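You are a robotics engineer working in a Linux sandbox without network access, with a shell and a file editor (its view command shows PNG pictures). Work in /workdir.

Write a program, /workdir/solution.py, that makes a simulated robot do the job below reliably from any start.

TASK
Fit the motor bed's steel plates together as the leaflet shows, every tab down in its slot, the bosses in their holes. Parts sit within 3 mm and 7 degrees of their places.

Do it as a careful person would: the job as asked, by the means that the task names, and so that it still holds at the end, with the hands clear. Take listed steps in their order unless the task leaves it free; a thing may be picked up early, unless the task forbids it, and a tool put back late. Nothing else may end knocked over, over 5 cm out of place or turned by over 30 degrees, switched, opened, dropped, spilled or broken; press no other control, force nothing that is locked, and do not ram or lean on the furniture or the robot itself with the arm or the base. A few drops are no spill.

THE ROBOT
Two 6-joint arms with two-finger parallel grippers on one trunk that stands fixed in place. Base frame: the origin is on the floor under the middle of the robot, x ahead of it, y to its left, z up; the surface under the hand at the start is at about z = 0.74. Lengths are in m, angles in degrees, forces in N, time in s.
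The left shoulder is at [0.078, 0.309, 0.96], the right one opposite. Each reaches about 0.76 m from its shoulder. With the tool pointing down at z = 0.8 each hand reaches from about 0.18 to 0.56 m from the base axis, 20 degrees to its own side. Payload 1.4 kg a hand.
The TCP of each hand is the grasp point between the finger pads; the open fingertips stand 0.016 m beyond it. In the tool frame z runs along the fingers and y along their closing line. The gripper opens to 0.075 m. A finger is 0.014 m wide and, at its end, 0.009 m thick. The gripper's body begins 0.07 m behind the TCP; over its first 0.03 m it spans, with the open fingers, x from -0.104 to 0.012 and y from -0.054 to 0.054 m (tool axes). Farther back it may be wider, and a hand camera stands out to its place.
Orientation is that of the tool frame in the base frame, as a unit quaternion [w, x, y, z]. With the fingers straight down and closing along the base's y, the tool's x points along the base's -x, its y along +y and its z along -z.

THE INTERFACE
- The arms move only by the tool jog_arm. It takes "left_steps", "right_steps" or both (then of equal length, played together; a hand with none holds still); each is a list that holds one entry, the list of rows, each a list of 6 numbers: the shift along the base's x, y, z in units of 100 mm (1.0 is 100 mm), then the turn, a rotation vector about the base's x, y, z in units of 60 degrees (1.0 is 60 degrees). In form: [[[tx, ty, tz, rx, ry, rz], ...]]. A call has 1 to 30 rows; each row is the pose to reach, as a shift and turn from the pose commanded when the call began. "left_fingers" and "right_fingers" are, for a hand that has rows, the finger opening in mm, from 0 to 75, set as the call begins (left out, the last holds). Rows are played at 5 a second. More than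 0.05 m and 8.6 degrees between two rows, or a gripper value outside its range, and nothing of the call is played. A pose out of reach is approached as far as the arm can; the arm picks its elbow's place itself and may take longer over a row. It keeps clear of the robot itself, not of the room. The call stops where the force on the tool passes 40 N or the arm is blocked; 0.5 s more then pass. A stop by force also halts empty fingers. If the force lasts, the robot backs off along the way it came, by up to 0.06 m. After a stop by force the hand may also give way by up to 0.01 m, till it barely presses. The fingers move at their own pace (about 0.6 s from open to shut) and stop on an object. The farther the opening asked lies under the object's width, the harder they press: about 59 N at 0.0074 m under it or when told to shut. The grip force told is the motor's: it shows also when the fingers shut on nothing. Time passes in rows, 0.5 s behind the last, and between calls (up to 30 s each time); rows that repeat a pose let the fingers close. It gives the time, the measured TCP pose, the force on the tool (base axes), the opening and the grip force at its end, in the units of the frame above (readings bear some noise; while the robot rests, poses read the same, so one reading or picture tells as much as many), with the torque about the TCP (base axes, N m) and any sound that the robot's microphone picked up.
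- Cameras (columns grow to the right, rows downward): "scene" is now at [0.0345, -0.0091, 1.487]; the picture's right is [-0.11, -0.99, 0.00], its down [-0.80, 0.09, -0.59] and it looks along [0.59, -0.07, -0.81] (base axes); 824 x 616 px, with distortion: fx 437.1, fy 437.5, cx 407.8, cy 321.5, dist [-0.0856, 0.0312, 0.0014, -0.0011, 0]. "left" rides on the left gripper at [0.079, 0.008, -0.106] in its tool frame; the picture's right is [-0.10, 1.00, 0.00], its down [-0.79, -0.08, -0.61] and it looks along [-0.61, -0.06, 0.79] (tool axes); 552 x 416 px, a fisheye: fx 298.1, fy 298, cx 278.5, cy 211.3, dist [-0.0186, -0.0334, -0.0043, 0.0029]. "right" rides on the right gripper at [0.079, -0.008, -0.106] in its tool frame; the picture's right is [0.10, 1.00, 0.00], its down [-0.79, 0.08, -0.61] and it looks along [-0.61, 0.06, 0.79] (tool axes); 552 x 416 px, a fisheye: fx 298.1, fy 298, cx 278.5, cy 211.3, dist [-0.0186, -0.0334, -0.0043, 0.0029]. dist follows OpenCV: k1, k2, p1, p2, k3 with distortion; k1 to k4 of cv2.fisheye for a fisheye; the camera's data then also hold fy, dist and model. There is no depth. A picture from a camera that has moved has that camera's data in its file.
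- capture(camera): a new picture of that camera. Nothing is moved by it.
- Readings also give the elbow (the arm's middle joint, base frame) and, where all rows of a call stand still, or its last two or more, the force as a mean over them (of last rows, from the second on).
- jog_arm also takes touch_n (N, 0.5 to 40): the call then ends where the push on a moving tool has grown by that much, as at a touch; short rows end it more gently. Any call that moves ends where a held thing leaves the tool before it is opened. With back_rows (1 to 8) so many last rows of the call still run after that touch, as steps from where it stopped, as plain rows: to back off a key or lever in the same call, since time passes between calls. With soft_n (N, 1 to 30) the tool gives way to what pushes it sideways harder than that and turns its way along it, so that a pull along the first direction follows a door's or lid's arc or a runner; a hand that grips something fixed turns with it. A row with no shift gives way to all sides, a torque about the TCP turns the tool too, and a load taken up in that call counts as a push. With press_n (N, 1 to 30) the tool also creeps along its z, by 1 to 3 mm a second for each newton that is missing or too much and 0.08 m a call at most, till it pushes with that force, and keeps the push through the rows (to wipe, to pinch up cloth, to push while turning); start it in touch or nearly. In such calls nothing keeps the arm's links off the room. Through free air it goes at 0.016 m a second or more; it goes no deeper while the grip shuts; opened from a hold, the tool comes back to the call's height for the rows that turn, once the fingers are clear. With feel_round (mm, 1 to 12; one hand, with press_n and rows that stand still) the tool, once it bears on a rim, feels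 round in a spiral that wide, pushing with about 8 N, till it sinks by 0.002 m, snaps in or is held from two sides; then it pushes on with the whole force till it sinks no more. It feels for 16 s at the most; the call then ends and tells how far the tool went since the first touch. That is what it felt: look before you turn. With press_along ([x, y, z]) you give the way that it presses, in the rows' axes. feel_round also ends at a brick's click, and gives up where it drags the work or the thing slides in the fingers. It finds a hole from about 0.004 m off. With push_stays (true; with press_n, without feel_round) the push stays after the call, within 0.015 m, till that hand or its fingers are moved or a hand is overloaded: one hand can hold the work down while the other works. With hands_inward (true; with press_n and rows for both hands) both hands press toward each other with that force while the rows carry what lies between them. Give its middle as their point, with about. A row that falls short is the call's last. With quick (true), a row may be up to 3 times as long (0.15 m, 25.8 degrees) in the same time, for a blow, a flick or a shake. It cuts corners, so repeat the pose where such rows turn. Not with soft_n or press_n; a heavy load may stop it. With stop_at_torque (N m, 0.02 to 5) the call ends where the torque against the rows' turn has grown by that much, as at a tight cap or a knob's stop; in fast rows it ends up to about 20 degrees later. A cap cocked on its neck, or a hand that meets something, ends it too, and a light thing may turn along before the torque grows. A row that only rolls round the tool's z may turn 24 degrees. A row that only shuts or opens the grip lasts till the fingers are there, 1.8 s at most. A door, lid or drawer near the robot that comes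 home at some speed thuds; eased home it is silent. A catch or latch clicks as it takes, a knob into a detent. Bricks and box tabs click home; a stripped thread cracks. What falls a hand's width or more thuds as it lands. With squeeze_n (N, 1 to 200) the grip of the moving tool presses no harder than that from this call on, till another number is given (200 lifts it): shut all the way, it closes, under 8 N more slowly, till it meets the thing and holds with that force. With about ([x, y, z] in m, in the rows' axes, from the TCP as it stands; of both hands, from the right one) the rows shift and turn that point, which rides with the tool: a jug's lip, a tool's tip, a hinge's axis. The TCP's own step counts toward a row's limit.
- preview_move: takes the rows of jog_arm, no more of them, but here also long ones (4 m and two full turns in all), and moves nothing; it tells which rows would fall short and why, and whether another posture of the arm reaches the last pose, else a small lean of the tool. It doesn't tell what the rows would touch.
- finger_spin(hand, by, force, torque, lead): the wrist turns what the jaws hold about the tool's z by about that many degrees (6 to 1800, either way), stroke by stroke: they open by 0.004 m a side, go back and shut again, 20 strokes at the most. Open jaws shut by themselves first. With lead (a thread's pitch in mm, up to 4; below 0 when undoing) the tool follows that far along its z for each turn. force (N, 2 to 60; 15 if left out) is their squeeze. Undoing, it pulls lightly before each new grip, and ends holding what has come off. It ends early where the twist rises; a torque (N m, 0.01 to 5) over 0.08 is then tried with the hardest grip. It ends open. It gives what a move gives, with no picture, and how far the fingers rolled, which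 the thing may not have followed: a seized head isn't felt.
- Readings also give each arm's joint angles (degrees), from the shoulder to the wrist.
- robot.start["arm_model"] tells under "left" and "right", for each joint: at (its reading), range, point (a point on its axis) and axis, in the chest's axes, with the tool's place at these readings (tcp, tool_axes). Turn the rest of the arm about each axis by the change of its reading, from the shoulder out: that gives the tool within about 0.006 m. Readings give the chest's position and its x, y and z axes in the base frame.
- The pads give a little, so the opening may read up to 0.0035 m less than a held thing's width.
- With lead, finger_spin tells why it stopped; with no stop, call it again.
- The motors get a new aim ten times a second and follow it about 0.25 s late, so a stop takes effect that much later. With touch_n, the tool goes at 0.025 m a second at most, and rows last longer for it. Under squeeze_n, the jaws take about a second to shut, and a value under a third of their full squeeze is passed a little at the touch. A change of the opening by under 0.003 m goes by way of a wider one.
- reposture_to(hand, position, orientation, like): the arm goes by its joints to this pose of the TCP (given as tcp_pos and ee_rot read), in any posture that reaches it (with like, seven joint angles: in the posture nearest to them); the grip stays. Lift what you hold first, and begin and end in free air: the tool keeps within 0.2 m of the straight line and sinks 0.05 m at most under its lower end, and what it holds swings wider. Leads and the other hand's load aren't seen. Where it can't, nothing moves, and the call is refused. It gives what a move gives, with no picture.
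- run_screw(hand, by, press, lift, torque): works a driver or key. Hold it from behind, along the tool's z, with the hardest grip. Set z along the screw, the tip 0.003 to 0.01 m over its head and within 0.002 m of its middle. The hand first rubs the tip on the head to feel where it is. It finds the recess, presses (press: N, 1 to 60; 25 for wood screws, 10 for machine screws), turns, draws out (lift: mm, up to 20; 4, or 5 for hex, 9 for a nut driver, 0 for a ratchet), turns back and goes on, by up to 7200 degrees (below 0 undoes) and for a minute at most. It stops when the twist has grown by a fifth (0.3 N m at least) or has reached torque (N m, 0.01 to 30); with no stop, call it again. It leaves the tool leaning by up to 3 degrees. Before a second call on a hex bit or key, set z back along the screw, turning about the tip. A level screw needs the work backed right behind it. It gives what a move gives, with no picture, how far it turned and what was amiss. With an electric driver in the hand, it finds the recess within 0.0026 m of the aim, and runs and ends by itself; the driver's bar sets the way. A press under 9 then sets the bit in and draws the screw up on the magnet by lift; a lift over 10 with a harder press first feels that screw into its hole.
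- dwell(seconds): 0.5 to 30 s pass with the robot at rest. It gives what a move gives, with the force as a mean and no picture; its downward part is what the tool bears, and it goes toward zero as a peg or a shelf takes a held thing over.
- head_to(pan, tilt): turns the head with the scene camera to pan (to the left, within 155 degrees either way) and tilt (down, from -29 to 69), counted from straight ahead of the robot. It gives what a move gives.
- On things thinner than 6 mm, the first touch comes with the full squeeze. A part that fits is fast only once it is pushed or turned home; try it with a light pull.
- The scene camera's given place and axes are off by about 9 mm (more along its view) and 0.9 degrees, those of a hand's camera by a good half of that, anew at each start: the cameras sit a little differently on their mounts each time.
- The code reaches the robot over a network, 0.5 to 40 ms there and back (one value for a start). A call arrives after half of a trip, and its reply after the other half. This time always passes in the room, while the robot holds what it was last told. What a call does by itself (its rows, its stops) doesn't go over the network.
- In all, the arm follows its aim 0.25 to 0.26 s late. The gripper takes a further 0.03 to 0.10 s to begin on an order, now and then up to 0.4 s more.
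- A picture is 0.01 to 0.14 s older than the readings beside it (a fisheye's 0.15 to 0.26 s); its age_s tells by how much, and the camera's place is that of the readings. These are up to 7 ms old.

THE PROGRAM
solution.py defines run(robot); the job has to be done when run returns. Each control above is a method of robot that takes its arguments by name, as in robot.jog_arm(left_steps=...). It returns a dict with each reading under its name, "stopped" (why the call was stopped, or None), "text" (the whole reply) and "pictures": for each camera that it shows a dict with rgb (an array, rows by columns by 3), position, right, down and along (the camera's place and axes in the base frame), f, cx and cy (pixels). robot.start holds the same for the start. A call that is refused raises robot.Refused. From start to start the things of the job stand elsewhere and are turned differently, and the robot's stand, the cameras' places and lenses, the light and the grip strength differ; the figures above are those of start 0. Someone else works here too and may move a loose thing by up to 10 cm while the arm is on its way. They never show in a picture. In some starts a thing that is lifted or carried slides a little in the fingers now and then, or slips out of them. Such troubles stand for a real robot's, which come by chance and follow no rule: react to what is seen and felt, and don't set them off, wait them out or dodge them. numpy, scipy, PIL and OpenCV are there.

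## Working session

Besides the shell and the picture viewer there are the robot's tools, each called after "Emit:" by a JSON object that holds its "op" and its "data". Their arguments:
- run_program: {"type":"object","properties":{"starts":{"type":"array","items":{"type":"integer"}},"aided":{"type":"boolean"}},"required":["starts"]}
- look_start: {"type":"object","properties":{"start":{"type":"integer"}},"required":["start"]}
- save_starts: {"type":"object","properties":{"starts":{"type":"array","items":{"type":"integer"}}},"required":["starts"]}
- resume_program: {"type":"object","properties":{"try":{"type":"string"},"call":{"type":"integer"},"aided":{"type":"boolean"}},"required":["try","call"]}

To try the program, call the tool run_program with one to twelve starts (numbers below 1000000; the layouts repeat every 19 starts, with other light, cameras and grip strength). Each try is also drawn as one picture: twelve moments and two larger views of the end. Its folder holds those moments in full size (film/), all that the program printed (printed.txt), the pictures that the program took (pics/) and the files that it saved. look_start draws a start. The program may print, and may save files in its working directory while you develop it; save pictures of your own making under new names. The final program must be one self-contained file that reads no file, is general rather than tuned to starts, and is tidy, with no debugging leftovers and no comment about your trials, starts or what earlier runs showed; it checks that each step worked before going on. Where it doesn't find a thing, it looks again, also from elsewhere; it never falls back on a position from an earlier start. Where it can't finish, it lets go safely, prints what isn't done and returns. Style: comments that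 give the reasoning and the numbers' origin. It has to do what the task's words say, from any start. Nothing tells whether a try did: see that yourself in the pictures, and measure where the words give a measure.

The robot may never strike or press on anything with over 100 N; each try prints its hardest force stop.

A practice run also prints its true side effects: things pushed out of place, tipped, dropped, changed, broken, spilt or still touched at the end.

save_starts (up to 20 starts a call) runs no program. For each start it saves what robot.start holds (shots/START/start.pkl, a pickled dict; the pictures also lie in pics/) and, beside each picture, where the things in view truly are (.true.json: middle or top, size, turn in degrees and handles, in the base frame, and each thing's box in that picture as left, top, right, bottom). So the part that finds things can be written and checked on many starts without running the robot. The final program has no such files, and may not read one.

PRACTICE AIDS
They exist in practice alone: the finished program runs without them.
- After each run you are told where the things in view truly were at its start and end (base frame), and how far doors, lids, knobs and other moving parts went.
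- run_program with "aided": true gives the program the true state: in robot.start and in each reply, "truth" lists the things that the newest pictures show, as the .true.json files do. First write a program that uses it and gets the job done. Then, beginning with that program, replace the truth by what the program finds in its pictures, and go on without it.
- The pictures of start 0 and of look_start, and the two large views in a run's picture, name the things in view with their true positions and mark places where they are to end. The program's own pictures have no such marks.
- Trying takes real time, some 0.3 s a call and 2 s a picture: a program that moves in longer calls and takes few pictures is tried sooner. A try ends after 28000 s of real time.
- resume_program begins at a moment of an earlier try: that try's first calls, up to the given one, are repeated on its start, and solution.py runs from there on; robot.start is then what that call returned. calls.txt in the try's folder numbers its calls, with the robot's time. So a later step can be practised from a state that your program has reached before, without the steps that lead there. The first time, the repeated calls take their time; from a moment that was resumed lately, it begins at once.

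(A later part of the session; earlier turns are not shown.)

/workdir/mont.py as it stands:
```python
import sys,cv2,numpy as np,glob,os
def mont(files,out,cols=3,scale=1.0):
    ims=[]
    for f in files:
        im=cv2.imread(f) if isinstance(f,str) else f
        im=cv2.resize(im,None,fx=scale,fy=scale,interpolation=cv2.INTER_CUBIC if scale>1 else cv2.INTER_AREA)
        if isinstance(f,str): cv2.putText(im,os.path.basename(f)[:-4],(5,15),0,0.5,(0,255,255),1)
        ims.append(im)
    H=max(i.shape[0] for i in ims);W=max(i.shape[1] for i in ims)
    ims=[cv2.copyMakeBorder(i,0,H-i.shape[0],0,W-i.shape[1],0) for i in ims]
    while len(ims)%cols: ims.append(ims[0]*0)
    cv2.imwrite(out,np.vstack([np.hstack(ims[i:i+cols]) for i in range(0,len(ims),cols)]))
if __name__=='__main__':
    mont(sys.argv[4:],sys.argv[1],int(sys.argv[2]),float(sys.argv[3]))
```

```bash
cd /workdir && cat src/h_*.py src/i_*.py
```

```text
# --------------------------------------------------------------------------------------
# Choosing a hand and a grip that serve both where a part lies and where it is to go.
# --------------------------------------------------------------------------------------

ABOVE = 55 * MM                   # picks and places begin and end this far above
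HALF_TURNS = [np.eye(4), turn(EZ, 180)]
# How high above its place a part first meets what it goes into.
ENTRY = {LONG_RIB: 7.4 * MM, MIDDLE_RIB: 56 * MM, END_RIB: 56 * MM, EYE: 7.4 * MM, RAIL: 6.5 * MM, BOSS: 6.5 * MM}


def places(sole):
    """The leaflet's steps 2 to 7: each part's shape and its pose, from the slots in the sole plate."""
    def at(shape, x, y, z=0.0, yaw=0.0):
        return Thing(shape, sole.pose @ shift(x * MM, y * MM, z * MM) @ turn(EZ, yaw))
    far = np.sign(sole.pose[0, 0])    # the far ones come first, so that the arms need not reach over the near ones
    return ([at(LONG_RIB, x * far, 0, yaw=90) for x in (28, -28)]
            + [at(MIDDLE_RIB, 0, y * far) for y in both_ways(25)]
            + [at(END_RIB, 0, y * far) for y in both_ways(75)]
            + [at(EYE, 0, y * far) for y in both_ways(125)]
            + [at(RAIL, x * far, 0, 59.5, 90) for x in (46, -46)]
            + [at(BOSS, x * far, y, 71) for x in (46, -46) for y in both_ways(50)])


class Grip:
    """The tool's pose in a part's frame, the part's width between the pads, and how little such a grip is liked."""

    def __init__(self, tool, width, cost=0.0):
        self.tool, self.width, self.cost = tool, width, cost


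def tips_at(x, z, pitch):
    """The tool's pose with the middle of the pads' ends over x and their lowest corner at z (mm)."""
    axes = tool_axes(0, pitch)
    corners = np.array([(-7, 0, 16), (7, 0, 16)]) @ axes.T
    return pose((np.array([x, 0, z - corners[:, 2].min()]) - [1, 1, 0] * (axes @ [0, 0, 10])) * MM, axes)


def pads_at(x, z, pitch, beyond=6):
    """The tool's pose with the fingertips reaching `beyond` the point (x, z), all in mm."""
    return pose(np.array([x, 0, z]) * MM, tool_axes(0, pitch)) @ shift(z=(beyond - 16) * MM)


def edge_grips(shape):
    """Across a plate that has fallen flat, from either face: over an eye's width, or over a rib's height."""
    if shape is EYE:
        spans = [(shift(z=z * MM) @ turn(EZ, 90) @ turn(EY, 90), 48, abs(z - 20) / 4) for z in (20, 14, 26)]
    else:
        spans = [(shift(x * MM, 0, (low + high) / 2 * MM) @ turn(EX, 90), high - low, (x / 40) ** 2)
                 for half, low, high in {LONG_RIB: ((0, 0, 56), (45, -7.4, 56), (55, -7.4, 56)),
                                         MIDDLE_RIB: ((0, 0, 56), (46, 0, 62.5)),
                                         END_RIB: ((0, 0, 56), (41, 0, 62.5), (52, -7.4, 62.5))}[shape]
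                 for x in {half, -half}]
    return [Grip(frame @ flip @ tips_at(0, -2.2, pitch), width * MM, 3 + cost + (pitch / 50) ** 2)
            for frame, width, cost in spans for flip in HALF_TURNS for pitch in (-50, -40, -30, -15, 0, 15)]


def grips_for(shape):
    """Grips with the pads flat on the part, which leave it free to go into its place."""
    if shape is EYE:
        return [Grip(tips_at(0, 33, pitch), 5 * MM, (pitch / 50) ** 2) for pitch in range(-60, 21, 10)] + edge_grips(EYE)
    if shape in PLATES:           # over its middle, so that its weight does not twist it out of the pads
        return [Grip(tips_at(x, z, pitch), 5 * MM, (x / 20) ** 2 + (pitch / 50) ** 2 + (z - 29) / 8)
                for pitch in range(-60, 21, 10) for z in (29, 37) for x in (0, -6, -12, -16, 8, -50, 50)]
    if shape is RAIL:             # the tips end level with its underside, which is to lie on the ribs
        return [Grip(tips_at(x, -3, pitch), 34 * MM, (x / 12) ** 2 + (pitch / 35) ** 2)
                for pitch in range(-50, 21, 10) for x in [0] + both_ways(10, 20)]
    return [Grip(tips_at(x, z, pitch), 21.6 * MM, (pitch / 45) ** 2 + (z + 5.5) / 3 + abs(x) / 2)
            for pitch in (0, -15, -30, -40, -50, -56, -62, 20, 45, 55, 62) for z in (-5.5, -1)
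            for x in ((0, 3 * np.sign(pitch)) if abs(pitch) > 40 else (0,))]


def makeshift_grips(shape):
    """Grips that are good enough to bring a part to where it can be taken properly."""
    if shape is RAIL:
        return [Grip(tips_at(x, -3, pitch), 34 * MM, (x / 30) ** 2 + (pitch / 35) ** 2)
                for pitch in range(-50, 21, 10) for x in both_ways(38, 55, 72)]
    if shape is BOSS:             # from any side of one that lies or stands on its head, and at arm's length
        return ([Grip(pads_at(0, 0, pitch), 21.6 * MM, 1) for pitch in both_ways(75, 90, 105, 120, 135, 150) + [180]]
                + [Grip(pads_at(0, z, pitch, 2.5), 21.6 * MM, 4 + z / 2 + (pitch / 45) ** 2)
                   for pitch in range(-44, -70, -3) for z in (0, 4)])
    return [] if shape is EYE else edge_grips(shape)


def symmetries(shape):
    return [turn(EZ, yaw) for yaw in range(0, 360, 12)] if shape is BOSS else HALF_TURNS


def lying(thing):
    return thing.shape is BOSS and abs(thing.pose[2, 2]) < 0.7


def tidy_pose(thing):
    """Of the poses that look the same, the one that the grips are made for."""
    if thing.shape is RAIL and thing.pose[2, 2] < 0:
        thing.pose = thing.pose @ turn(EX, 180)
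    if thing.shape is BOSS:       # with its y level
        thing.pose = thing.pose @ turn(EZ, heading(thing.pose[2, :2]))


def above(tool, by):
    """The tool raised so that its pads stay in their planes."""
    return pose(unit(EZ - tool[2, 1] * tool[:3, 1]) * by) @ tool


def best_end(arm, poses, grip, opening, obstacles, rise, limit=np.inf):
    """Of the part's poses, the one at which the arm stays farthest from its limits and from other things, and the cost."""
    rated = []
    for place in poses:
        tool = place @ grip.tool
        if tool[2, 2] < -0.25:
            tools = [above(tool, z) for z in (3 * MM, rise / 2, rise)]       # the tips may just touch below
            room = leeway(arm.rough_angles(tools[0]))
            if room > 1:
                room = min(room, leeway(arm.rough_angles(tools[2])))
            if room > 1:
                rated.append(((max(0, 25 - room) / 12) ** 2 - room / 1000, place, tools))
    best = None
    for cost, place, tools in sorted(rated, key=lambda entry: entry[0]):
        if cost > limit - 0.1:
            break
        gap = 10 * MM
        for tool in tools:
            gap = obstacles.clearance(hand_things(tool, opening), gap) if gap > 1.5 * MM else gap
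        cost += ((10 - gap / MM) / 5) ** 2
        if gap > 1.5 * MM and cost < limit:
            limit, best = cost, place
    return (limit, best) if best is not None else (np.inf, None)


class Plan:
    """The arm takes the part, posed as `start`, with the fingers `spare` wider than it, and sets it down at `goal`."""

    def __init__(self, cost, arm, grip, thing, start, spare, goal=None):
        self.cost, self.arm, self.grip, self.thing, self.start, self.spare, self.goal = cost, arm, grip, thing, start, spare, goal


def cheapest(plans):
    return min((plan for plan in plans if plan), key=lambda plan: plan.cost, default=None)


def around(bench, *without):
    return Obstacles([thing for thing in bench.things if thing not in without], bench.wall)


def plan_picks(bench, thing, grips, without=None):
    """The ways to take hold of the part, best first."""
    tidy_pose(thing)
    obstacles, plans = around(bench, thing, without), []
    if any(Thing(thing.shape, above(thing.pose, z * MM) if thing.shape in PLATES and thing.pose[2, 2] > 0.7
                 else shift(z=z * MM) @ thing.pose).overlaps(obstacles.things) for z in (5, 10, 15)):
        return []                 # something lies on it
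    starts = [thing.pose @ s for s in (HALF_TURNS if lying(thing) else symmetries(thing.shape))]
    for grip, arm in itertools.product(sorted(grips, key=lambda grip: grip.cost), bench.arms.values()):
        worst = min([plan.cost for plan in plans], default=np.inf) + 8
        for spare, more in ((16 * MM, 0), (8 * MM, 1.5)) if grip.cost < worst else ():
            spare = min(spare, WIDE - grip.width)
            cost, start = best_end(arm, starts, grip, grip.width + spare, obstacles, ABOVE, worst - grip.cost)
            if start is not None:
                plans.append(Plan(grip.cost + cost + more, arm, grip, thing, start, spare))
                break
    return sorted(plans, key=lambda plan: plan.cost)


def plan_move(bench, picks, goal, rise=ABOVE, without=None):
    """The best of the picks for bringing the part to this pose; None if none will do."""
    if not picks:
        return None
    thing, best = picks[0].thing, None
    obstacles = around(bench, thing, without)
    goals = [goal @ s for s in (HALF_TURNS if lying(Thing(thing.shape, goal)) else symmetries(thing.shape))]
    for pick in picks:
        limit = (best.cost if best else np.inf) - pick.cost
        if limit > 0:
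            cost, end = best_end(pick.arm, goals, pick.grip, min(pick.grip.width + 10 * MM, WIDE), obstacles, rise, limit)
            if end is not None:
                best = Plan(pick.cost + cost, pick.arm, pick.grip, thing, pick.start, pick.spare, end)
    return best


def plan_fitting(bench, thing, place, without=None):
    """The best way to take the part and put it straight into its place."""
    picks = plan_picks(bench, thing, grips_for(thing.shape), without)
    return plan_move(bench, picks, place.pose, ENTRY[thing.shape] + 37 * MM, without)


# --------------------------------------------------------------------------------------
# Taking parts up and putting them down.
# --------------------------------------------------------------------------------------

class Lost(Trouble):
    """A part is not where it was believed to be."""

    def __init__(self, thing):
        super().__init__(f"a {thing.shape.name} is not where it was")
        self.thing = thing


def level_frame(thing):
    return pose(thing.middle) @ turn(EZ, heading(thing.pose[:3, 1]) - 90)


def check_on(bench, views, thing, search=12 * MM):
    """Find a part again where it rests; how far it was from where it was believed to be."""
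    before = Thing(thing.shape, thing.pose)
    spread = spreads((4, 4, 0.8), (1, 1, 8 * lying(thing)) if thing.shape is BOSS else (4, 0.7, 3))
    result = refit(views, thing, bench.things, spread, search, level_frame(thing))
    trace('check', thing.shape.name, result.six * UNITS, result.support, result.count)  #DEV
    if result.support < 0.35 or result.count < 25:
        thing.pose = before.pose
        raise Lost(thing)
    return np.linalg.norm(thing.probes - before.probes, axis=1).max()


def holds(arm, width):
    """The pads give, so the opening reads up to 3.5 mm too small; on a 5 mm plate it reads about 4.3 mm."""
    return max(2 * MM, width - 4.5 * MM) < arm.opening < width + 2 * MM


def take(bench, thing, plan):
    arm, grip = plan.arm, plan.grip
    bench.park(bench.arms[other(arm.hand)])
    thing.pose = plan.start
    bench.travel(arm, arm.angles_for(shift(z=ABOVE) @ thing.pose @ grip.tool), fingers=grip.width + plan.spare)
    if check_on(bench, [bench.look(arm.hand)], thing) > 8 * MM:
        raise Trouble(f"a {thing.shape.name} has moved")
    target = thing.pose @ grip.tool
    for z, step in ((ABOVE - 12 * MM, 6 * MM), (0, 8 * MM)):
        arm.follow(arm.straight(arm.tool_at(arm.goal), shift(z=z) @ target, step))
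        if z:
            arm.learn_lag(0.5)
    reached = arm.tool
    trace('take', arm.hand, thing.shape.name, 'miss', difference(reached, target) * UNITS)  #DEV
    arm.follow([arm.goal] * 3, fingers=0)
    if holds(arm, grip.width):
        # The pads centre the part; it can be off only along them.
        slip = to_six(inverse(reached) @ target) * [1, 0, 1, 0, 1, 0]
        arm.taken_from = thing.pose
        arm.held, arm.grip = thing, from_six(slip) @ inverse(grip.tool)
        arm.follow(arm.straight(arm.tool_at(arm.goal), shift(z=ABOVE) @ target, 6 * MM))
    trace('width', arm.opening / MM)  #DEV
    if not holds(arm, grip.width):
        raise Trouble(f"the {arm.hand} hand did not get hold of the {thing.shape.name}")


def let_go(bench, arm, rise=ABOVE):
    """Take the strain out of the arm first, or it would spring against the part as the fingers open."""
    thing, here = arm.held, arm.angles
    arm.follow([here] * 6, bear=0, shake=[1.4, 1.4, 1.2, 1, 0, 0])
    thing.pose = arm.tool @ arm.grip
    arm.follow([here] * 3, bear=0, fingers=arm.opening + 11 * MM, shake=[0] * 3)
    arm.held = None
    trace('let go, spring', difference(arm.tool, arm.tool_at(here)) * UNITS)  #DEV
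    tool = arm.tool_at(here)
    arm.follow(arm.straight(tool, shift(z=rise) @ tool, 6 * MM))


def put_down(bench, arm, goal):
    thing, tool = arm.held, goal @ inverse(arm.grip)
    bench.travel(arm, arm.angles_for(shift(z=ABOVE) @ tool))
    arm.follow(arm.straight(arm.tool_at(arm.goal), shift(z=8 * MM) @ tool, 8 * MM))
    arm.learn_lag(0.5)
    arm.follow(arm.straight(arm.tool_at(arm.goal), shift(z=-5 * MM) @ tool, 2 * MM))
    let_go(bench, arm)
    thing.pose = shift(z=goal[2, 3] - thing.pose[2, 3]) @ thing.pose
    check_on(bench, [bench.look(arm.hand)], thing)


def free_spots(bench, thing):
    """Poses on the bare bench, outside the sole plate, with room for the fingers; the handiest first."""
    obstacles = Obstacles([other for other in bench.things if other is not thing], bench.wall - 0.05, floor=0)
    spots = []
    for x, y in grid(0.02, 0.2, 0.56) + [bench.sole.pose[0, 3] + 0.13, 0]:
        way = np.array([x, y]) - SHOULDER[HANDS[int(y < 0)]][:2]
        for yaw in [heading(way), 0, 90] if thing.shape is RAIL else [0]:
            place = shift(x, y, TABLE - thing.shape.box[0, 2]) @ turn(EZ, yaw)
            # Nothing is laid nearer to the bench's edge than the sole plate lies.
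            if apply(place, thing.shape.probes)[:, 0].min() > bench.sole.probes[:, 0].min():
                spots.append((abs(np.linalg.norm(way) - 0.4) + 0.2 * abs(y) + 0.0005 * abs(yaw - heading(way)) * (thing.shape is RAIL), place))
    for _, place in sorted(spots, key=lambda entry: entry[0]):
        if obstacles.clearance([Thing(thing.shape, place)], 28 * MM) >= 28 * MM:
            yield place


def set_aside(bench, thing):
    picks = plan_picks(bench, thing, grips_for(thing.shape))
    for spot in itertools.islice(free_spots(bench, thing), 200):
        plan = plan_move(bench, thing, picks, spot)
        if plan and plan.cost < picks[0].cost + 4:
            trace('aside', thing.shape.name, spot[:3, 3], plan.arm.hand, plan.cost)  #DEV
            take(bench, thing, plan)
            put_down(bench, plan.arm, plan.goal)
            return
    raise Trouble(f"no way to set the {thing.shape.name} aside")
```

```bash
cd /workdir && cat src/j_*.py src/k_*.py; cat build.py rec.py e7.py dev.py
```

```text
# --------------------------------------------------------------------------------------
# Putting a held part into its place.
# --------------------------------------------------------------------------------------

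# How high above its place a part first meets what it goes into.
ENTRY = {LONG_RIB: 7.4 * MM, MIDDLE_RIB: 56 * MM, END_RIB: 56 * MM, EYE: 7.4 * MM, RAIL: 6.5 * MM, BOSS: 6.5 * MM}


def watch(bench, arm, poses):
    """Bring the other hand's camera to where it sees most of the held part, which is to go through these poses."""
    watcher = bench.arms[other(arm.hand)]
    worker = [arm.things(arm.rough_angles(place @ inverse(arm.grip))) for place in poses]
    parts = [Thing(arm.held.shape, place) for place in poses]
    others = [thing for thing in bench.things if thing is not arm.held]
    obstacles = Obstacles(others + parts, bench.wall, arm=sum(worker, []))
    view, side = copy.copy(watcher.newest_view), 1 if watcher.hand == "right" else -1
    view.blockers, rated = worker[0], []
    for yaw, pitch, aside in itertools.product(range(-30, 151, 20), (-10, -30, -50), (-30, 0, 30)):
        for distance in (0.2, 0.25, 0.3, 0.36):
            tool = viewpoint(watcher.hand, parts[0].middle - [0, 0, 0.01], side * yaw, pitch, distance, aside=aside)
            angles = watcher.rough_angles(tool)
            if leeway(angles) > 6 and bench.clearance(watcher, angles, obstacles, WIDE) > 22 * MM:
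                view.pose = tool @ watcher.calibration.mount
                edges = Edges(view, parts[:1], others)
                # Edges that run along the part say nothing of where it is lengthwise.
                rated.append((np.sqrt(len(edges) * np.sum(np.abs(edges.tangents @ poses[0][:3, 0]) < 0.8)), tool, (yaw, pitch, aside, distance)))
                break
    for score, tool, what in sorted(rated, key=lambda entry: -entry[0])[:8]:
        goal = watcher.angles_for(tool)
        if bench.route(watcher, goal, WIDE):
            trace('watch', what, score)  #DEV
            bench.travel(watcher, goal, fingers=WIDE)
            return
    raise Trouble("no place to watch from")


def measure_held(bench, arm, doubt):
    """Where the part sits in the hand, from the hand's own camera, which sees it edge on, and the watching one."""
    views = [bench.look(hand) for hand in (arm.hand, other(arm.hand))]
    tool, spread = arm.tool, spreads((doubt / MM, 0.5, doubt / MM), (0, doubt / MM, 0.4))
    prior = arm.held.pose  #DEV
    result = refit([view for view in views if view.anchored], arm.held, bench.things, spread, frame=tool)
    trace('held', [int(v.anchored) for v in views], result.six * UNITS, result.support, result.count, 'sd', np.sqrt(np.diag(result.covariance)) * UNITS, 'drift', arm.drift * UNITS)  #DEV
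    show('held', views, [arm.held, bench.sole] + bench.fitted, bench.things, (prior, tool))  #DEV
    if result.support < 0.3:
        raise Trouble(f"the {arm.held.shape.name} is not to be seen in the hand")
    arm.grip = inverse(tool) @ arm.held.pose


def offset(arm, goal):
    """Of the held part from its goal, in the goal's axes, by the joints' readings."""
    return to_six(inverse(goal) @ arm.tool @ arm.grip)


def press(arm, goal, poses, forces, shake=None):
    """Lead the part through poses and push with forces (N), both in the goal's frame, one of each a row."""
    back, foot = inverse(arm.grip), apply(arm.grip, EZ * arm.held.shape.box[0, 2])
    arm.follow([arm.angles_for(goal @ place @ back) for place in poses], [(goal[:3, :3] @ force, foot) for force in forces],
               shake=None if shake is None else [shake] * (len(poses) - 1) + [0])
    trace('  press', np.array(forces[-1]), '->', offset(arm, goal) * UNITS)  #DEV
    peek(arm, goal)  #DEV


def ramp(start, end, count):
    return [np.array(start) + (np.array(end) - np.array(start)) * (i + 1) / count for i in range(count)]


def catch_slot(bench, arm, goal):
    """Get tabs or a spigot into their openings, which have 0.4 mm to spare a side and no lead-in.

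    The part leans, so that one edge of its foot is lowest. That edge lands inside the opening, short of the far wall,
    and is dragged against the wall; there the rest of the foot has room and drops in.
    """
    shape = arm.held.shape
    inward = (SHOULDER[arm.hand] - goal[:3, 3]) @ goal[:3, :3] * [1, 1, 0]
    inward = unit(inward) if shape is BOSS else np.sign(inward) * [shape is EYE, 1, 0]
    half, lean = ([6, 6, 0], [9, 9, 0]) if shape is BOSS else ([15, 2.5, 0], [6, 4, 0])
    corner = inward * half * MM + EZ * shape.box[0, 2]
    tilt = pose(axes=rotation(cross(EZ, inward) * lean * DEG))

    def at(short, height):
        foot = corner + inward * (0.4 * MM - short) + EZ * (height + ENTRY[shape])
        return pose(foot) @ tilt @ pose(-corner)
    arm.steady(goal @ at(1.6 * MM, 2.5 * MM) @ inverse(arm.grip), 0.7 * MM)
    trace('  hover want', to_six(at(1.6 * MM, 2.5 * MM)) * UNITS, 'read', offset(arm, goal) * UNITS)  #DEV
    measure_held(bench, arm, 0.5 * MM); trace('  seen', offset(arm, goal) * UNITS)  #DEV
    down, drag, caught = -3.5 * EZ, 3.5 * inward, ENTRY[shape] - 3 * MM
    press(arm, goal, [at(1.6 * MM, z) for z in ramp(2.5 * MM, 0, 3)] + [at(1.6 * MM, 0)] * 4, [0 * EZ] * 3 + ramp(0 * EZ, down, 4))
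    if offset(arm, goal)[2] > caught:
        press(arm, goal, [at(short, -0.5 * MM) for short in ramp(1.6 * MM, 0, 8)], ramp(down, down + drag, 8))
    for size in (0, 2.5, 4):
        if offset(arm, goal)[2] < caught:
            return True
        wiggle = [cross(EZ, inward) * size * np.sin(row * np.pi / 4) * (shape is not EYE) for row in range(16)]
        press(arm, goal, [at(0, -MM)] * 16, [1.8 * down + drag + w for w in wiggle], shake=1.6)
    return offset(arm, goal)[2] < caught


def way_down(shape, height):
    """A rail comes down with one end lower, so that it meets its four tabs one after the other."""
    return shift(z=height) @ turn(EY, np.clip(height / (75 * MM) / DEG, 0, 3) * (shape is RAIL))


def work_down(arm, goal):
    """Lower the part. Where it catches, push and waggle it, each time a little more; whether it got down."""
    shape, stalls = arm.held.shape, 0
    while stalls < 5:
        start = offset(arm, goal)
        height = start[2]
        if stalls == 0:
            end = to_six(way_down(shape, max(height - 16 * MM, 0)))
            poses = [from_six(six) for six in ramp(start * [0, 0, 1, 1, 1, 0], end, 8)]
            press(arm, goal, poses + poses[-1:] * 2, [-4 * EZ * (height < 20 * MM)] * 10)
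        else:
            phases = np.arange(24) * np.pi / 6
            size = (stalls - 1) / 3
            press(arm, goal, [way_down(shape, height - 2 * MM) @ turn(EZ, 2.0 * size * np.sin(1.5 * a)) for a in phases],
                  [np.array([5 * size * np.sin(a), 5 * size * np.sin(2 * a), -6]) for a in phases], shake=1.6)
        now = offset(arm, goal)[2]
        if now < 0.7 * MM:
            return True
        stalls = 0 if height - now > (11 * MM if stalls == 0 else 2.5 * MM) else stalls + 1
    return False


def resting_on(bench, shape, home):
    """A rail's or boss's pose on the parts that carry it, as these truly sit."""
    carriers, spots = {RAIL: ((MIDDLE_RIB, END_RIB), [(x, 0, 0) for x in both_ways(25, 75)]),
                       BOSS: ((RAIL,), [(0, 0, -10)])}.get(shape, ((), []))
    shifts = []
    for spot in apply(home, np.array(spots).reshape(-1, 3) * MM):
        under = min((thing for thing in bench.fitted if thing.shape in carriers),
                    key=lambda thing: thing.nearest(spot[None], 0.05))
        shifts.append(apply(under.pose @ inverse(under.home), spot) - spot)
    return pose(np.mean(shifts, 0) * [1, 1, 0.5]) @ home if shifts else home


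def misfit(thing):
    """How far a part's farthest point stands above its place."""
    return (thing.probes - apply(thing.home, thing.shape.probes))[:, 2].max()


def check_fitted(bench, views, things):
    """Parts have some play in their places, and are nudged by those that come after them."""
    for thing in things:
        spread = spreads((0.7, 0.7, 2), (2, 2, 0) if thing.shape is BOSS else (2, 1, 0.7))
        start = to_six(inverse(thing.home) @ thing.pose)
        result = fit(views, [Thing(thing.shape, thing.home)], thing.home, spread,
                     [other for other in bench.things if other is not thing], start=start)
        if result.count > 40 and result.support > 0.4:
            thing.pose = result.motion @ thing.home
        trace('   ', thing.shape.name, result.six * UNITS, result.support, result.count, 'misfit', misfit(thing) / MM)  #DEV


def set_in(bench, arm, home):
    thing, goal = arm.held, resting_on(bench, arm.held.shape, home)
    high = goal @ way_down(thing.shape, ENTRY[thing.shape] + 12 * MM)
    bench.travel(arm, arm.angles_for(shift(z=25 * MM) @ high @ inverse(arm.grip)))
    watch(bench, arm, [high, goal, shift(z=ENTRY[thing.shape] + 50 * MM) @ goal])
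    for attempt in range(3):
        arm.steady(high @ inverse(arm.grip), 2 * MM)
        measure_held(bench, arm, 2.5 * MM)
        trace('  high', offset(arm, goal) * UNITS, 'goal', to_six(inverse(home) @ goal)[:3] / MM)  #DEV
        if thing.shape in (LONG_RIB, EYE, BOSS):
            caught = catch_slot(bench, arm, goal)
        else:
            arm.steady(goal @ way_down(thing.shape, ENTRY[thing.shape] + (3 + 4 * (thing.shape is RAIL)) * MM) @ inverse(arm.grip), 0.7 * MM)
            measure_held(bench, arm, 0.5 * MM); trace('  seen', offset(arm, goal) * UNITS)  #DEV
            caught = True
        if caught and work_down(arm, goal):
            break
        trace('  stuck'); measure_held(bench, arm, 2 * MM); trace('  seen', offset(arm, goal) * UNITS)  #DEV
        arm.follow(arm.straight(arm.tool, high @ inverse(arm.grip), 3 * MM))
    else:
        raise Trouble(f"the {thing.shape.name} does not go in")
    let_go(bench, arm, 45 * MM)
    thing.pose, thing.home = goal, home
    views = [bench.look(hand) for hand in HANDS]
    result = refit(views, thing, bench.things, spreads((1, 1, 3), (3, 2, 1)))
    trace('FITTED', thing.shape.name, result.six * UNITS, result.support, result.count)  #DEV
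    show('fitted', views, [thing], bench.things)  #DEV
    bench.loose.remove(thing)
    bench.fitted.append(thing)
    check_fitted(bench, views, bench.fitted)


def on_sole(bench, thing):
    return Obstacles([Thing(SOLE, shift(z=8 * MM) @ bench.sole.pose)], floor=0).clearance([thing]) < 3 * MM


def recover(bench, trouble):
    for arm in bench.arms.values():
        if not arm.aim_known:
            arm.renew_aim()
        if arm.held and arm.opening < 2 * MM:
            trace('LOST from hand', arm.held.shape.name, arm.tool[:3, 3])  #DEV
            thing, arm.held = arm.held, None
            thing.pose = arm.taken_from
        if arm.held:
            raise RuntimeError('still holding')


def fit_part(bench, place):
    plans = [(plan_move(bench, thing, plan_picks(bench, thing, grips_for(thing.shape)), place.pose, ENTRY[thing.shape] + 35 * MM), thing)
             for thing in bench.loose if thing.shape is place.shape]
    if not any(plan for plan, _ in plans):
        note('NO PLAN', place.shape.name)
        return
    plan, thing = min((entry for entry in plans if entry[0]), key=lambda entry: entry[0].cost)
    trace('PLAN', thing.shape.name, plan.arm.hand, plan.cost, to_six(inverse(pose(axes=DOWN)) @ plan.grip.tool) * UNITS)  #DEV
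    take(bench, thing, plan)
    set_in(bench, plan.arm, plan.goal)


def persist(bench, step, *arguments):
    for attempt in range(3):
        try:
            return step(bench, *arguments)
        except Trouble as trouble:
            note(trouble)
            trace('TROUBLE', trouble)  #DEV
            recover(bench, trouble)
    raise RuntimeError('gave up')


def do_job(bench):
    for thing in sorted(bench.loose, key=lambda thing: -thing.middle[2]):
        if thing.shape in (RAIL, BOSS) and on_sole(bench, thing):
            persist(bench, set_aside, thing)
    for place in places(bench.sole):
        if not any(thing.shape is place.shape and np.linalg.norm(thing.middle - place.middle) < 8 * MM for thing in bench.fitted):
            checkpoint(bench)  #DEV
            persist(bench, fit_part, place)
    for arm in bench.arms.values():
        bench.park(arm)
import glob,sys
s=''.join(open(f).read() for f in sorted(glob.glob('/workdir/src/*.py')))
if len(sys.argv)==1: s=''.join(l for l in s.splitlines(True) if not l.rstrip().endswith('#DEV'))
for f in sys.argv[1:]: s+='\n\n'+open(f).read()
open('/workdir/solution.py','w').write(s); compile(s,'s','exec'); print(s.count('\n'),'lines')
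# dev only: records every reply (without pixels) so that a run can be replayed offline
import pickle,time,traceback,os
class Recorder:
    def __init__(s,robot):
        s._r=robot; s.start=robot.start; s.Refused=robot.Refused; s.log=[('start',{},s._strip(robot.start))]
    def _strip(s,r):
        r=dict(r); r['pictures']={k:{a:b for a,b in p.items() if a!='rgb'} for k,p in r.get('pictures',{}).items()}; return r
    def __getattr__(s,name):
        def f(**kw):
            try: r=getattr(s._r,name)(**kw)
            except s.Refused as e: s.log.append((name,kw,{'refused':str(e)})); raise
            s.log.append((name,kw,s._strip(r))); return r
        return f
    def save(s): pickle.dump(s.log,open('log.pkl','wb'))
UNITS=np.r_[[1000]*3,[1/DEG]*3]
np.set_printoptions(precision=2,suppress=True,linewidth=200)
_T={'r':None,'f':None,'t0':time.time()}
def _fmt(w):
    if isinstance(w,(float,np.floating)): return '%.2f'%w
    if isinstance(w,np.ndarray): return '['+' '.join('%.2f'%x if np.abs(w).max()>0.9 or w.size!=3 else '%.3f'%x for x in w.ravel())+']'
    if isinstance(w,(tuple,list)): return '('+' '.join(map(_fmt,w))+')'
    return str(w)
def trace(*w):
    line=' '.join(map(_fmt,w))
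    if _T['r'] is None: print(line); return
    if _T['f'] is None: _T['f']=open('trace.txt','w')
    _T['f'].write('%d %s\n'%(len(_T['r'].log)-1+_T.get('base',0),line)); _T['f'].flush()
def _overlay(view,things,others,scale=2):
    im=cv2.resize(view.rgb[...,::-1],None,fx=scale,fy=scale,interpolation=cv2.INTER_CUBIC); e=Edges(view,things,others,3.0)
    if len(e):
        _,px,n=e.draw(np.eye(4)); w,c=e.look(px,n,2); m=(c*np.exp(-0.5*(w/0.8)**2)).max(1)
        for p,g in zip(px,m): cv2.circle(im,tuple(int(round(v*8)) for v in ((p+0.5)*scale-0.5)),6,(0,255,0) if g>0.3 else (0,0,255),-1,cv2.LINE_AA,3)
    return im
def show(name,views,things,others,extra=None):
    if _T['r'] is None: return
    memo={}; pickle.dump([_pack([things,others,extra,[v.blockers for v in views]],memo),[(dict(v.picture,rgb=cv2.imencode('.png',v.rgb)[1]),v.pose,cv2.imencode('.png',v.usable)[1],v.anchored) for v in views]],open('s%04d_%s.pkl'%(len(_T['r'].log)-1,name),'wb'))
    ims=[]
    for v in views:
        im=_overlay(v,things,others); c=np.clip(v.project(things[0].middle).round().astype(int),(180,150),v.size-np.array([180,150]))*2
        ims.append(im[c[1]-300:c[1]+300,c[0]-360:c[0]+360])
    cv2.imwrite('s%04d_%s.jpg'%(len(_T['r'].log)-1,name),np.hstack(ims),[1,88])
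def _shapes():
    d={s.name:s for s in (SOLE,LONG_RIB,MIDDLE_RIB,END_RIB,EYE,RAIL,BOSS,LONG_STAND,SHORT_STAND,REST,BLOCK,LEAFLET,DECK,PALM,CAMERA)}
    d.update({'finger':FINGERS[1],'finger-':FINGERS[-1],'arm':LIMBS[3],'arm1':LIMBS[1],'arm2':LIMBS[2]}); return d
def _pack(o,memo):
    if id(o) in memo: return ('ref',memo[id(o)])
    if isinstance(o,Shape): return ('shape',[k for k,v in _shapes().items() if v is o][0])
    if isinstance(o,Link): return ('link',)
    if isinstance(o,(Bench,Arm,Thing,View,Calibration)):
        memo[id(o)]=n=len(memo); d=dict(o.__dict__)
        if isinstance(o,View): d={k:d[k] for k in ('focal','centre','dist','fisheye','pose','size','usable')}
        return ('obj',n,type(o).__name__,{k:_pack(v,memo) for k,v in d.items()})
    if isinstance(o,dict): return ('dict',[(_pack(k,memo),_pack(v,memo)) for k,v in o.items()])
    if isinstance(o,(list,tuple,set)): return (type(o).__name__,[_pack(v,memo) for v in o])
    return ('val',o)
def _unpack(p,link,memo):
    k=p[0]
    if k=='ref': return memo[p[1]]
    if k=='shape': return _shapes()[p[1]]
    if k=='link': return link
    if k=='obj':
        o=memo[p[1]]=object.__new__(globals()[p[2]]); o.__dict__.update({a:_unpack(v,link,memo) for a,v in p[3].items()}); return o
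    if k=='dict': return {_unpack(a,link,memo):_unpack(v,link,memo) for a,v in p[1]}
    if k in('list','tuple','set'): return {'list':list,'tuple':tuple,'set':set}[k](_unpack(v,link,memo) for v in p[1])
    return p[1]
def checkpoint(bench):
    if _T['r'] is None: return
    n=len(_T['r'].log)-1
    while _T['r'].log[n][0]=='capture': n-=1
    n+=_T.get('base',0); trace('checkpoint',n,'t',bench.link.reading['time'],'wall',int(time.time()-_T['t0']),'cpu',int(time.process_time())); pickle.dump(_pack(bench,{}),open('cp%d.pkl'%n,'wb'))
def restore(path,robot):
    return _unpack(pickle.load(open(path,'rb')),Link(robot),{})
def load_shown(path):
    p,V=pickle.load(open(path,'rb')); things,others,extra,bl=_unpack(p,None,{}); views=[]
    for (pic,ps,us,an),b in zip(V,bl):
        v=View(dict(pic,rgb=cv2.imdecode(pic['rgb'],1))); v.pose=ps; v.usable=cv2.imdecode(us,0); v.anchored=an; v.blockers=b; views.append(v)
    return views,things,others,extra
def peek(arm,goal):
    b=_T.get('peek')
    if b is None: return
    drift,cal=arm.drift,arm.calibration; learn=cal.learn; cal.learn=lambda *a:None
    views=[b.look(h) for h in (arm.hand,other(arm.hand))]; del cal.learn
    tool=arm.tool; seen=to_six(inverse(goal)@tool@arm.grip)*UNITS
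    r=refit(views,arm.held,b.things,spreads((2,0.7,2),(1.0,2,0.5)),frame=tool)
    trace('     peek by camera',seen,'in hand',r.six*UNITS,r.support); show('peek',views,[arm.held,b.sole]+b.fitted,b.things,(tool@arm.grip,tool)); arm.drift=drift
def run(robot):
    robot=Recorder(robot); _T['r']=robot
    try:
        if robot.start['time']>1:
            path,n=open('/workdir/v/resume.txt').read().split(); _T['base']=int(n); open('base.txt','w').write(path+' '+n); b=restore('/workdir/runs/%s/cp%s.pkl'%(path,n),robot)
        else:
            b=Bench(robot); survey(b); checkpoint(b)
        for t in b.fitted:
            if not hasattr(t,'home'): t.home=min((p.pose@h for p in places(b.sole) for h in HALF_TURNS),key=lambda P:np.abs(P-t.pose).sum())
        if os.path.exists('/workdir/v/peek'): _T['peek']=b
        do_job(b)
    except Exception: print(traceback.format_exc(limit=-2,chain=False)[-500:])
    finally: robot.save()
import glob,json,pickle,os,time,sys
for f in sorted(glob.glob('/workdir/src/*.py')): exec(compile(open(f).read(),f,'exec'))
from mont import mont
exec(open("/workdir/rec.py").read())
np.set_printoptions(precision=2,suppress=True,linewidth=200)
def loadview(path):
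    d=json.load(open(path+'.json')); d['rgb']=cv2.imread(path+'.png')[...,::-1].copy(); return View(d)
def overlay(view,things,others=(),scale=2,crop=None,color=(0,255,0),gap=2.0,im=None):
    if im is None: im=cv2.resize(view.rgb[...,::-1],None,fx=scale,fy=scale,interpolation=cv2.INTER_CUBIC)
    if things:
      e=Edges(view,things,others,gap)
      if len(e):
        _,px,n=e.draw(np.eye(4)); w,c=e.look(px,n,2); m=(c*np.exp(-0.5*(w/0.8)**2)).max(1)
        for p,g in zip(px,m):
            cv2.circle(im,tuple(int(round(v*8)) for v in ((p+0.5)*scale-0.5)),5,color if g>0.3 else (0,0,255),-1,cv2.LINE_AA,3)
    if crop is not None: im=im[crop[1]*scale:crop[3]*scale,crop[0]*scale:crop[2]*scale]
    return im
def measure_old(pairs,face,sym=(1,1,1),reach=3,minn=3):
    acc={}
    for v,t,others in pairs:
        e=Edges(v,[t],others,1.0); P,px,n=e.draw(np.eye(4)); w,c=e.look(px,n,reach)
        sc=c*np.exp(-0.5*(w/reach)**2); k=sc.argmax(1); r=w[np.arange(len(k)),k]; ok=sc.max(1)>0.4
        S=t.shape
        for i in np.flatnonzero(ok):
            j=e.index[i]
            if abs(S.first[j]@face)<0.99: continue
            if S.first[j]@t.pose[:3,:3].T@(v.eye-P[i])<0: continue
            o=t.pose[:3,:3]@S.second[j]; g=(v.project(P[i]+1e-5*o)-px[i])@n[i]/1e-5
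            if abs(g)<700: continue
            mid=S.points[S.edge==S.edge[j]].mean(0)*1000; nn=S.second[j].copy()
            for a in range(3):
                if sym[a] and mid[a]<-1e-6: mid[a]*=-1; nn[a]*=-1
            mid=mid-np.array(face)*(mid@face)
            acc.setdefault((tuple(np.round(mid,1)+0),tuple(np.round(nn,1)+0)),[]).append(r[i]/g*1000)
    for k in sorted(acc):
        if len(acc[k])>=minn: print('  ',[float(x) for x in k[0]],[float(x) for x in k[1]],'%.2f'%np.median(acc[k]),len(acc[k]))
def lock(path,things,others=(),sp=(8,4)):
    v=loadview(path); best=None
    for a in (0,1):
        f=fit([v],things,v.pose,spreads(*sp),others,reach=(16,12,8,5,3,2,1.2,1.0,1.0)[a*2:])
        if best is None or f.evidence>best.evidence: best=f
    f=best; v.pose=inverse(f.motion)@v.pose; print(path[-9:],f.six[:3]*1000,f.six[3:]/DEG,round(f.support,2),f.count); return v

def lock2(path,things,others=(),wide=0.036):
    v=loadview(path); e=Edges(v,things,others)
    mid=e.points.mean(0); ax=unit(mid-v.eye)
    off=grid(0.002,wide,wide)@v.pose[:3,:2].T
    hits=scan(e,[about(mid,turn(EZ,a))@pose(ax*d) for a in(-6,-3,0,3,6) for d in(-0.01,0,0.01)],off,2.0)
    fs=[fit([v],things,v.pose,spreads(15,5),others,reach=(6,4,2.5,1.5,1,1),start=to_six(inverse(v.pose)@m@v.pose)) for sc,m in hits]
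    f=max(fs,key=lambda f:f.evidence); v.pose=inverse(f.motion)@v.pose; print(path[-9:],f.six[:3]*1000,f.six[3:]/DEG,round(f.support,2),f.count); return v
def refit_old(V,t,sp,others=(),reach=(6,4,2.5,1.5,1,1)):
    f=fit(V,[t],t.pose,spreads(*sp),others,reach=reach); t.pose=f.motion@t.pose; print(t.shape.name,t.pose[:3,3]*1000,heading(t.pose[:3,0]),round(f.support,2),f.count); return f

class Replay:
    class Refused(Exception): pass
    class End(BaseException): pass
    def __init__(s,d,stop=None):
        s.d=d; s.log=pickle.load(open(d+'/log.pkl','rb')); s.n=0; s.stop=stop
        s.files=dict(zip([i for i,l in enumerate(s.log) if l[0]=='capture'],sorted((f for f in glob.glob(d+'/pics/*.png') if '/000_' not in f),key=lambda f:int(os.path.basename(f).split('_')[0])))); s.start=s._fill(0)
    def _fill(s,n):
        r=dict(s.log[n][2]); r['pictures']={k:dict(p,rgb=cv2.imread(s.files[n] if n else '%s/pics/000_%s.png'%(s.d,k))[...,::-1].copy()) for k,p in r.get('pictures',{}).items()}; return r
    def __getattr__(s,name):
        def f(**kw):
            s.n+=1
            if s.n>=len(s.log) or s.n==s.stop: raise s.End()
            if s.log[s.n][0]!=name: print('replay diverged at',s.n,name,s.log[s.n][0]); raise s.End()
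            if 'refused' in s.log[s.n][2]: raise s.Refused()
            return s._fill(s.n)
        return f
def truth(s):
    T=[]
    for f in glob.glob(f'/workdir/shots/{s%19}/pics/*.true.json'):
        for t in json.load(open(f))["things"]:
            if not any(t['name']==u['name'] and np.allclose(t['centre'],u['centre'],atol=0.003) for u in T): T.append(t)
    return T
def survey_data(s):
    sole,V=pickle.load(open('/workdir/v/survey%d.pkl'%s,'rb')); views=[]
    for p,ps,us,an in V:
        v=View(p); v.pose=ps; v.usable=us; v.anchored=an; v.picture=p; views.append(v)
    return Thing(SOLE,sole),views
def truth_in(s,sole):
    T=truth(s); c=[t for t in T if t['name']=='sole plate'][0]['centre']
    X=sole.pose@turn(EZ,0 if sole.pose[0,0]>0 else 180)@inverse(pose((c[0],c[1],0.748)))
    for t in T: t['p']=apply(X,np.array(t['centre']))
    return T
SH={s.name:s for s in (SOLE,LONG_RIB,MIDDLE_RIB,END_RIB,EYE,RAIL,BOSS,LONG_STAND,SHORT_STAND,REST,BLOCK,LEAFLET)}
def known_data(s): return [Thing(SH[n],p) for n,p in pickle.load(open('/workdir/v/known%d.pkl'%s,'rb'))]
def crop_at(v,things,others,scale=3,half=(110,80),at=None):
    c=v.project(np.mean([t.middle for t in things],0) if at is None else at).round().astype(int)
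    c=np.clip(c,half,v.size-np.array(half))
    return overlay(v,things,others,scale=scale,crop=(c[0]-half[0],c[1]-half[1],c[0]+half[0],c[1]+half[1]))
def fake_bench(s):
    class R: start=pickle.load(open('/workdir/shots/%d/start.pkl'%s,'rb'))
    K=[Thing(SH[n],p) for n,p in pickle.load(open('/workdir/v/all%d.pkl'%s,'rb'))]
    rr=Replay('/workdir/runs/01%d_start%d'%(s>9,s)); b=Bench(rr)
    for arm in b.arms.values(): b.park(arm)
    b.find_sole()
    for h in HANDS: b.calibrate(b.arms[h])
    b.sole=K[0]; b.loose=[t for t in K if t.shape in PLATES+(RAIL,BOSS)]; b.fixtures=[t for t in K[1:] if t not in b.loose]; b.floor=TABLE; b.wall=[t for t in K if t.shape is LEAFLET][0].pose[0,3]+0.04
    return b
_fb=fake_bench
def fake_bench(s):
    f='/workdir/v/cal%d.pkl'%s
    if not os.path.exists(f):
        b=_fb(s); pickle.dump([(a.calibration.values,a.calibration.mount,a.goal) for a in b.arms.values()],open(f,'wb')); return b
    class R: start=pickle.load(open('/workdir/shots/%d/start.pkl'%s,'rb'))
    b=Bench(R); K=[Thing(SH[n],p) for n,p in pickle.load(open('/workdir/v/all%d.pkl'%s,'rb'))]
    for a,(v,m,g) in zip(b.arms.values(),pickle.load(open(f,'rb'))): a.calibration.values=v; a.calibration.mount=m; a.goal=g
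    b.sole=K[0]; b.loose=[t for t in K if t.shape in PLATES+(RAIL,BOSS)]; b.fixtures=[t for t in K[1:] if t not in b.loose]; b.floor=TABLE; b.wall=[t for t in K if t.shape is LEAFLET][0].pose[0,3]+0.04
    return b
def replay_from(run,n,stop=None,cp=None):
    """bench restored at checkpoint n of a run, with a robot that replays from there"""
    rr=Replay('/workdir/runs/'+run,stop); base=int(open('/workdir/runs/%s/base.txt'%run).read().split()[1]) if os.path.exists('/workdir/runs/%s/base.txt'%run) else 0
    rr.n=n-base; k=rr.n
    while rr.log[k][0]=='capture': k-=1
    rr.start=dict(rr.log[k][2])
    return restore(cp or '/workdir/runs/%s/cp%d.pkl'%(run,n),rr)
```

```bash
cd /workdir && cat t30.py t36.py; ls v | head -100; ls runs | tail -30
```

```text
exec(open('dev.py').read())
def topmap(things,title,k=560):
    im=np.full((int(0.78*k),int(1.2*k),3),255,np.uint8)
    P=lambda p:np.c_[(0.6-p[:,1])*k,(0.95-p[:,0])*k]
    for h in HANDS:
        for r,c in ((0.55,(200,230,200)),(0.65,(200,200,240)),(0.75,(220,220,220))): cv2.circle(im,tuple(P(SHOULDER[h][None])[0].astype(int)),int(r*k),c,1,cv2.LINE_AA)
    for t in things:
        c={RAIL:(200,0,0),BOSS:(0,0,255),REST:(0,120,200),BLOCK:(0,120,200)}.get(t.shape,(90,90,90))
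        p=apply(t.pose,t.shape.points)
        if t.shape is LEAFLET: p=p[p[:,2]<0.80]
        for q in P(p): cv2.circle(im,tuple(np.rint(q).astype(int)),0,c,-1)
        if t.shape in (RAIL,BOSS): cv2.putText(im,'%d/%d'%((t.middle[2]-TABLE)/MM,min(angle_between(t.pose[:3,2],EZ),180-angle_between(t.pose[:3,2],EZ)*(t.shape is RAIL))),tuple((P(t.middle[None])[0]+[8,-8]).astype(int)),0,0.4,(0,130,0),1,cv2.LINE_AA)
    cv2.putText(im,title,(5,20),0,0.7,(0,0,0),2); cv2.rectangle(im,(0,0),(im.shape[1]-1,im.shape[0]-1),(0,0,0)); return im
if __name__=='__main__':
  for name,L in (('a',[0,1,2,3,5,7]),('b',[9,11,13,15,16,18]),('c',[4,6,8,10,14,17])):
    ims=[topmap([Thing(SH[n],p) for n,p in pickle.load(open('v/all%d.pkl'%s,'rb'))],str(s)) for s in L]
    cv2.imwrite('v/map%s.png'%name,np.vstack([np.hstack(ims[i:i+2]) for i in (0,2,4)]))
exec(open('dev.py').read())
for s in map(int,sys.argv[1:]):
    b=fake_bench(s); b.fixtures=[t for t in b.fixtures if t.shape is not DECK]+[Thing(DECK,np.eye(4))]; t0=time.time(); out=[]; P=places(b.sole); small=[t for t in b.loose if t.shape in (RAIL,BOSS)]
    def lift(t):
        L=plan_picks(b,t,grips_for(t.shape)+makeshift_grips(t.shape)); return L[0] if L else None
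    on=[t for t in small if Obstacles([Thing(SOLE,shift(z=.008)@b.sole.pose)],floor=0).clearance([t])<3*MM]
    def d(p): return '--' if p is None else '%s%d:%.0f'%(p.arm.hand[0],-round(np.arctan2(p.grip.tool[0,2],-p.grip.tool[2,2])/DEG),p.cost)
    out.append('ON '+' '.join(t.shape.name[-4]+d(lift(t)) for t in on)+' |'); b.loose=[t for t in b.loose if t not in on]
    for g in P:
        if g.shape in PLATES: b.loose.remove([t for t in b.loose if t.shape is g.shape][0]); b.fitted.append(g); continue
        C=[t for t in b.loose if t.shape is g.shape]
        if C:
            t=C[0]; p=plan_fitting(b,t,g)
            out.append(g.shape.name[-4].upper()+d(p)+('' if p else '(%s,%.3f,t%.0f)'%(d(lift(t)),min(np.linalg.norm((t.middle-SHOULDER[h])[:2]) for h in HANDS),angle_between(t.pose[:3,2],EZ)))); b.loose.remove(t)
        b.fitted.append(g)
    print(s,*out,'%.0fs'%(time.time()-t0),flush=True)
a.png
a7.png
a9.png
all0.pkl
all0b.pkl
all1.pkl
all10.pkl
all10b.pkl
all11.pkl
all11b.pkl
all12.pkl
all12b.pkl
all13.pkl
all13b.pkl
all14.pkl
all14b.pkl
all15.pkl
all15b.pkl
all16.pkl
all16b.pkl
all17.pkl
all17b.pkl
all18.pkl
all18b.pkl
all1b.pkl
all2.pkl
all2b.pkl
all3.pkl
all3b.pkl
all4.pkl
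all4b.pkl
all5.pkl
all5b.pkl
all6.pkl
all6b.pkl
all7.pkl
all7b.pkl
all8.pkl
all8b.pkl
all9.pkl
all9b.pkl
b.png
cal0.pkl
cal1.pkl
cal10.pkl
cal11.pkl
cal12.pkl
cal13.pkl
cal14.pkl
cal15.pkl
cal16.pkl
cal17.pkl
cal18.pkl
cal2.pkl
cal3.pkl
cal4.pkl
cal5.pkl
cal6.pkl
cal7.pkl
cal8.pkl
cal9.pkl
calib.pkl
fing.pkl
known0.pkl
known0b.pkl
known1.pkl
known10.pkl
known10b.pkl
known11.pkl
known11b.pkl
known12.pkl
known12b.pkl
known13.pkl
known13b.pkl
known14.pkl
known14b.pkl
known15.pkl
known15b.pkl
known16.pkl
known16b.pkl
known17.pkl
known17b.pkl
known18.pkl
known18b.pkl
known1b.pkl
known2.pkl
known2b.pkl
known3.pkl
known3b.pkl
known4.pkl
known4b.pkl
known5.pkl
known5b.pkl
known6.pkl
known6b.pkl
known7.pkl
known7b.pkl
known8.pkl
known8b.pkl
known9.pkl
010_start1
010_start2
010_start3
010_start4
010_start5
010_start6
010_start7
010_start8
010_start9
011_start10
011_start11
011_start12
011_start13
011_start14
011_start15
011_start16
011_start17
011_start18
012_start1
013_start1
014_start8
015_start8
016_start12
016_start8
017_start12
018_start12
019_start12
020_start12
021_start12
022_start12
```

```bash
cd /workdir && python3 t30.py && ls -la v/map*.png
```

```text
-rw-r--r-- 1 agent agent 377022 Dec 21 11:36 v/mapa.png
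-rw-r--r-- 1 agent agent 377024 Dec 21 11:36 v/mapb.png
-rw-r--r-- 1 agent agent 373201 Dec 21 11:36 v/mapc.png
```

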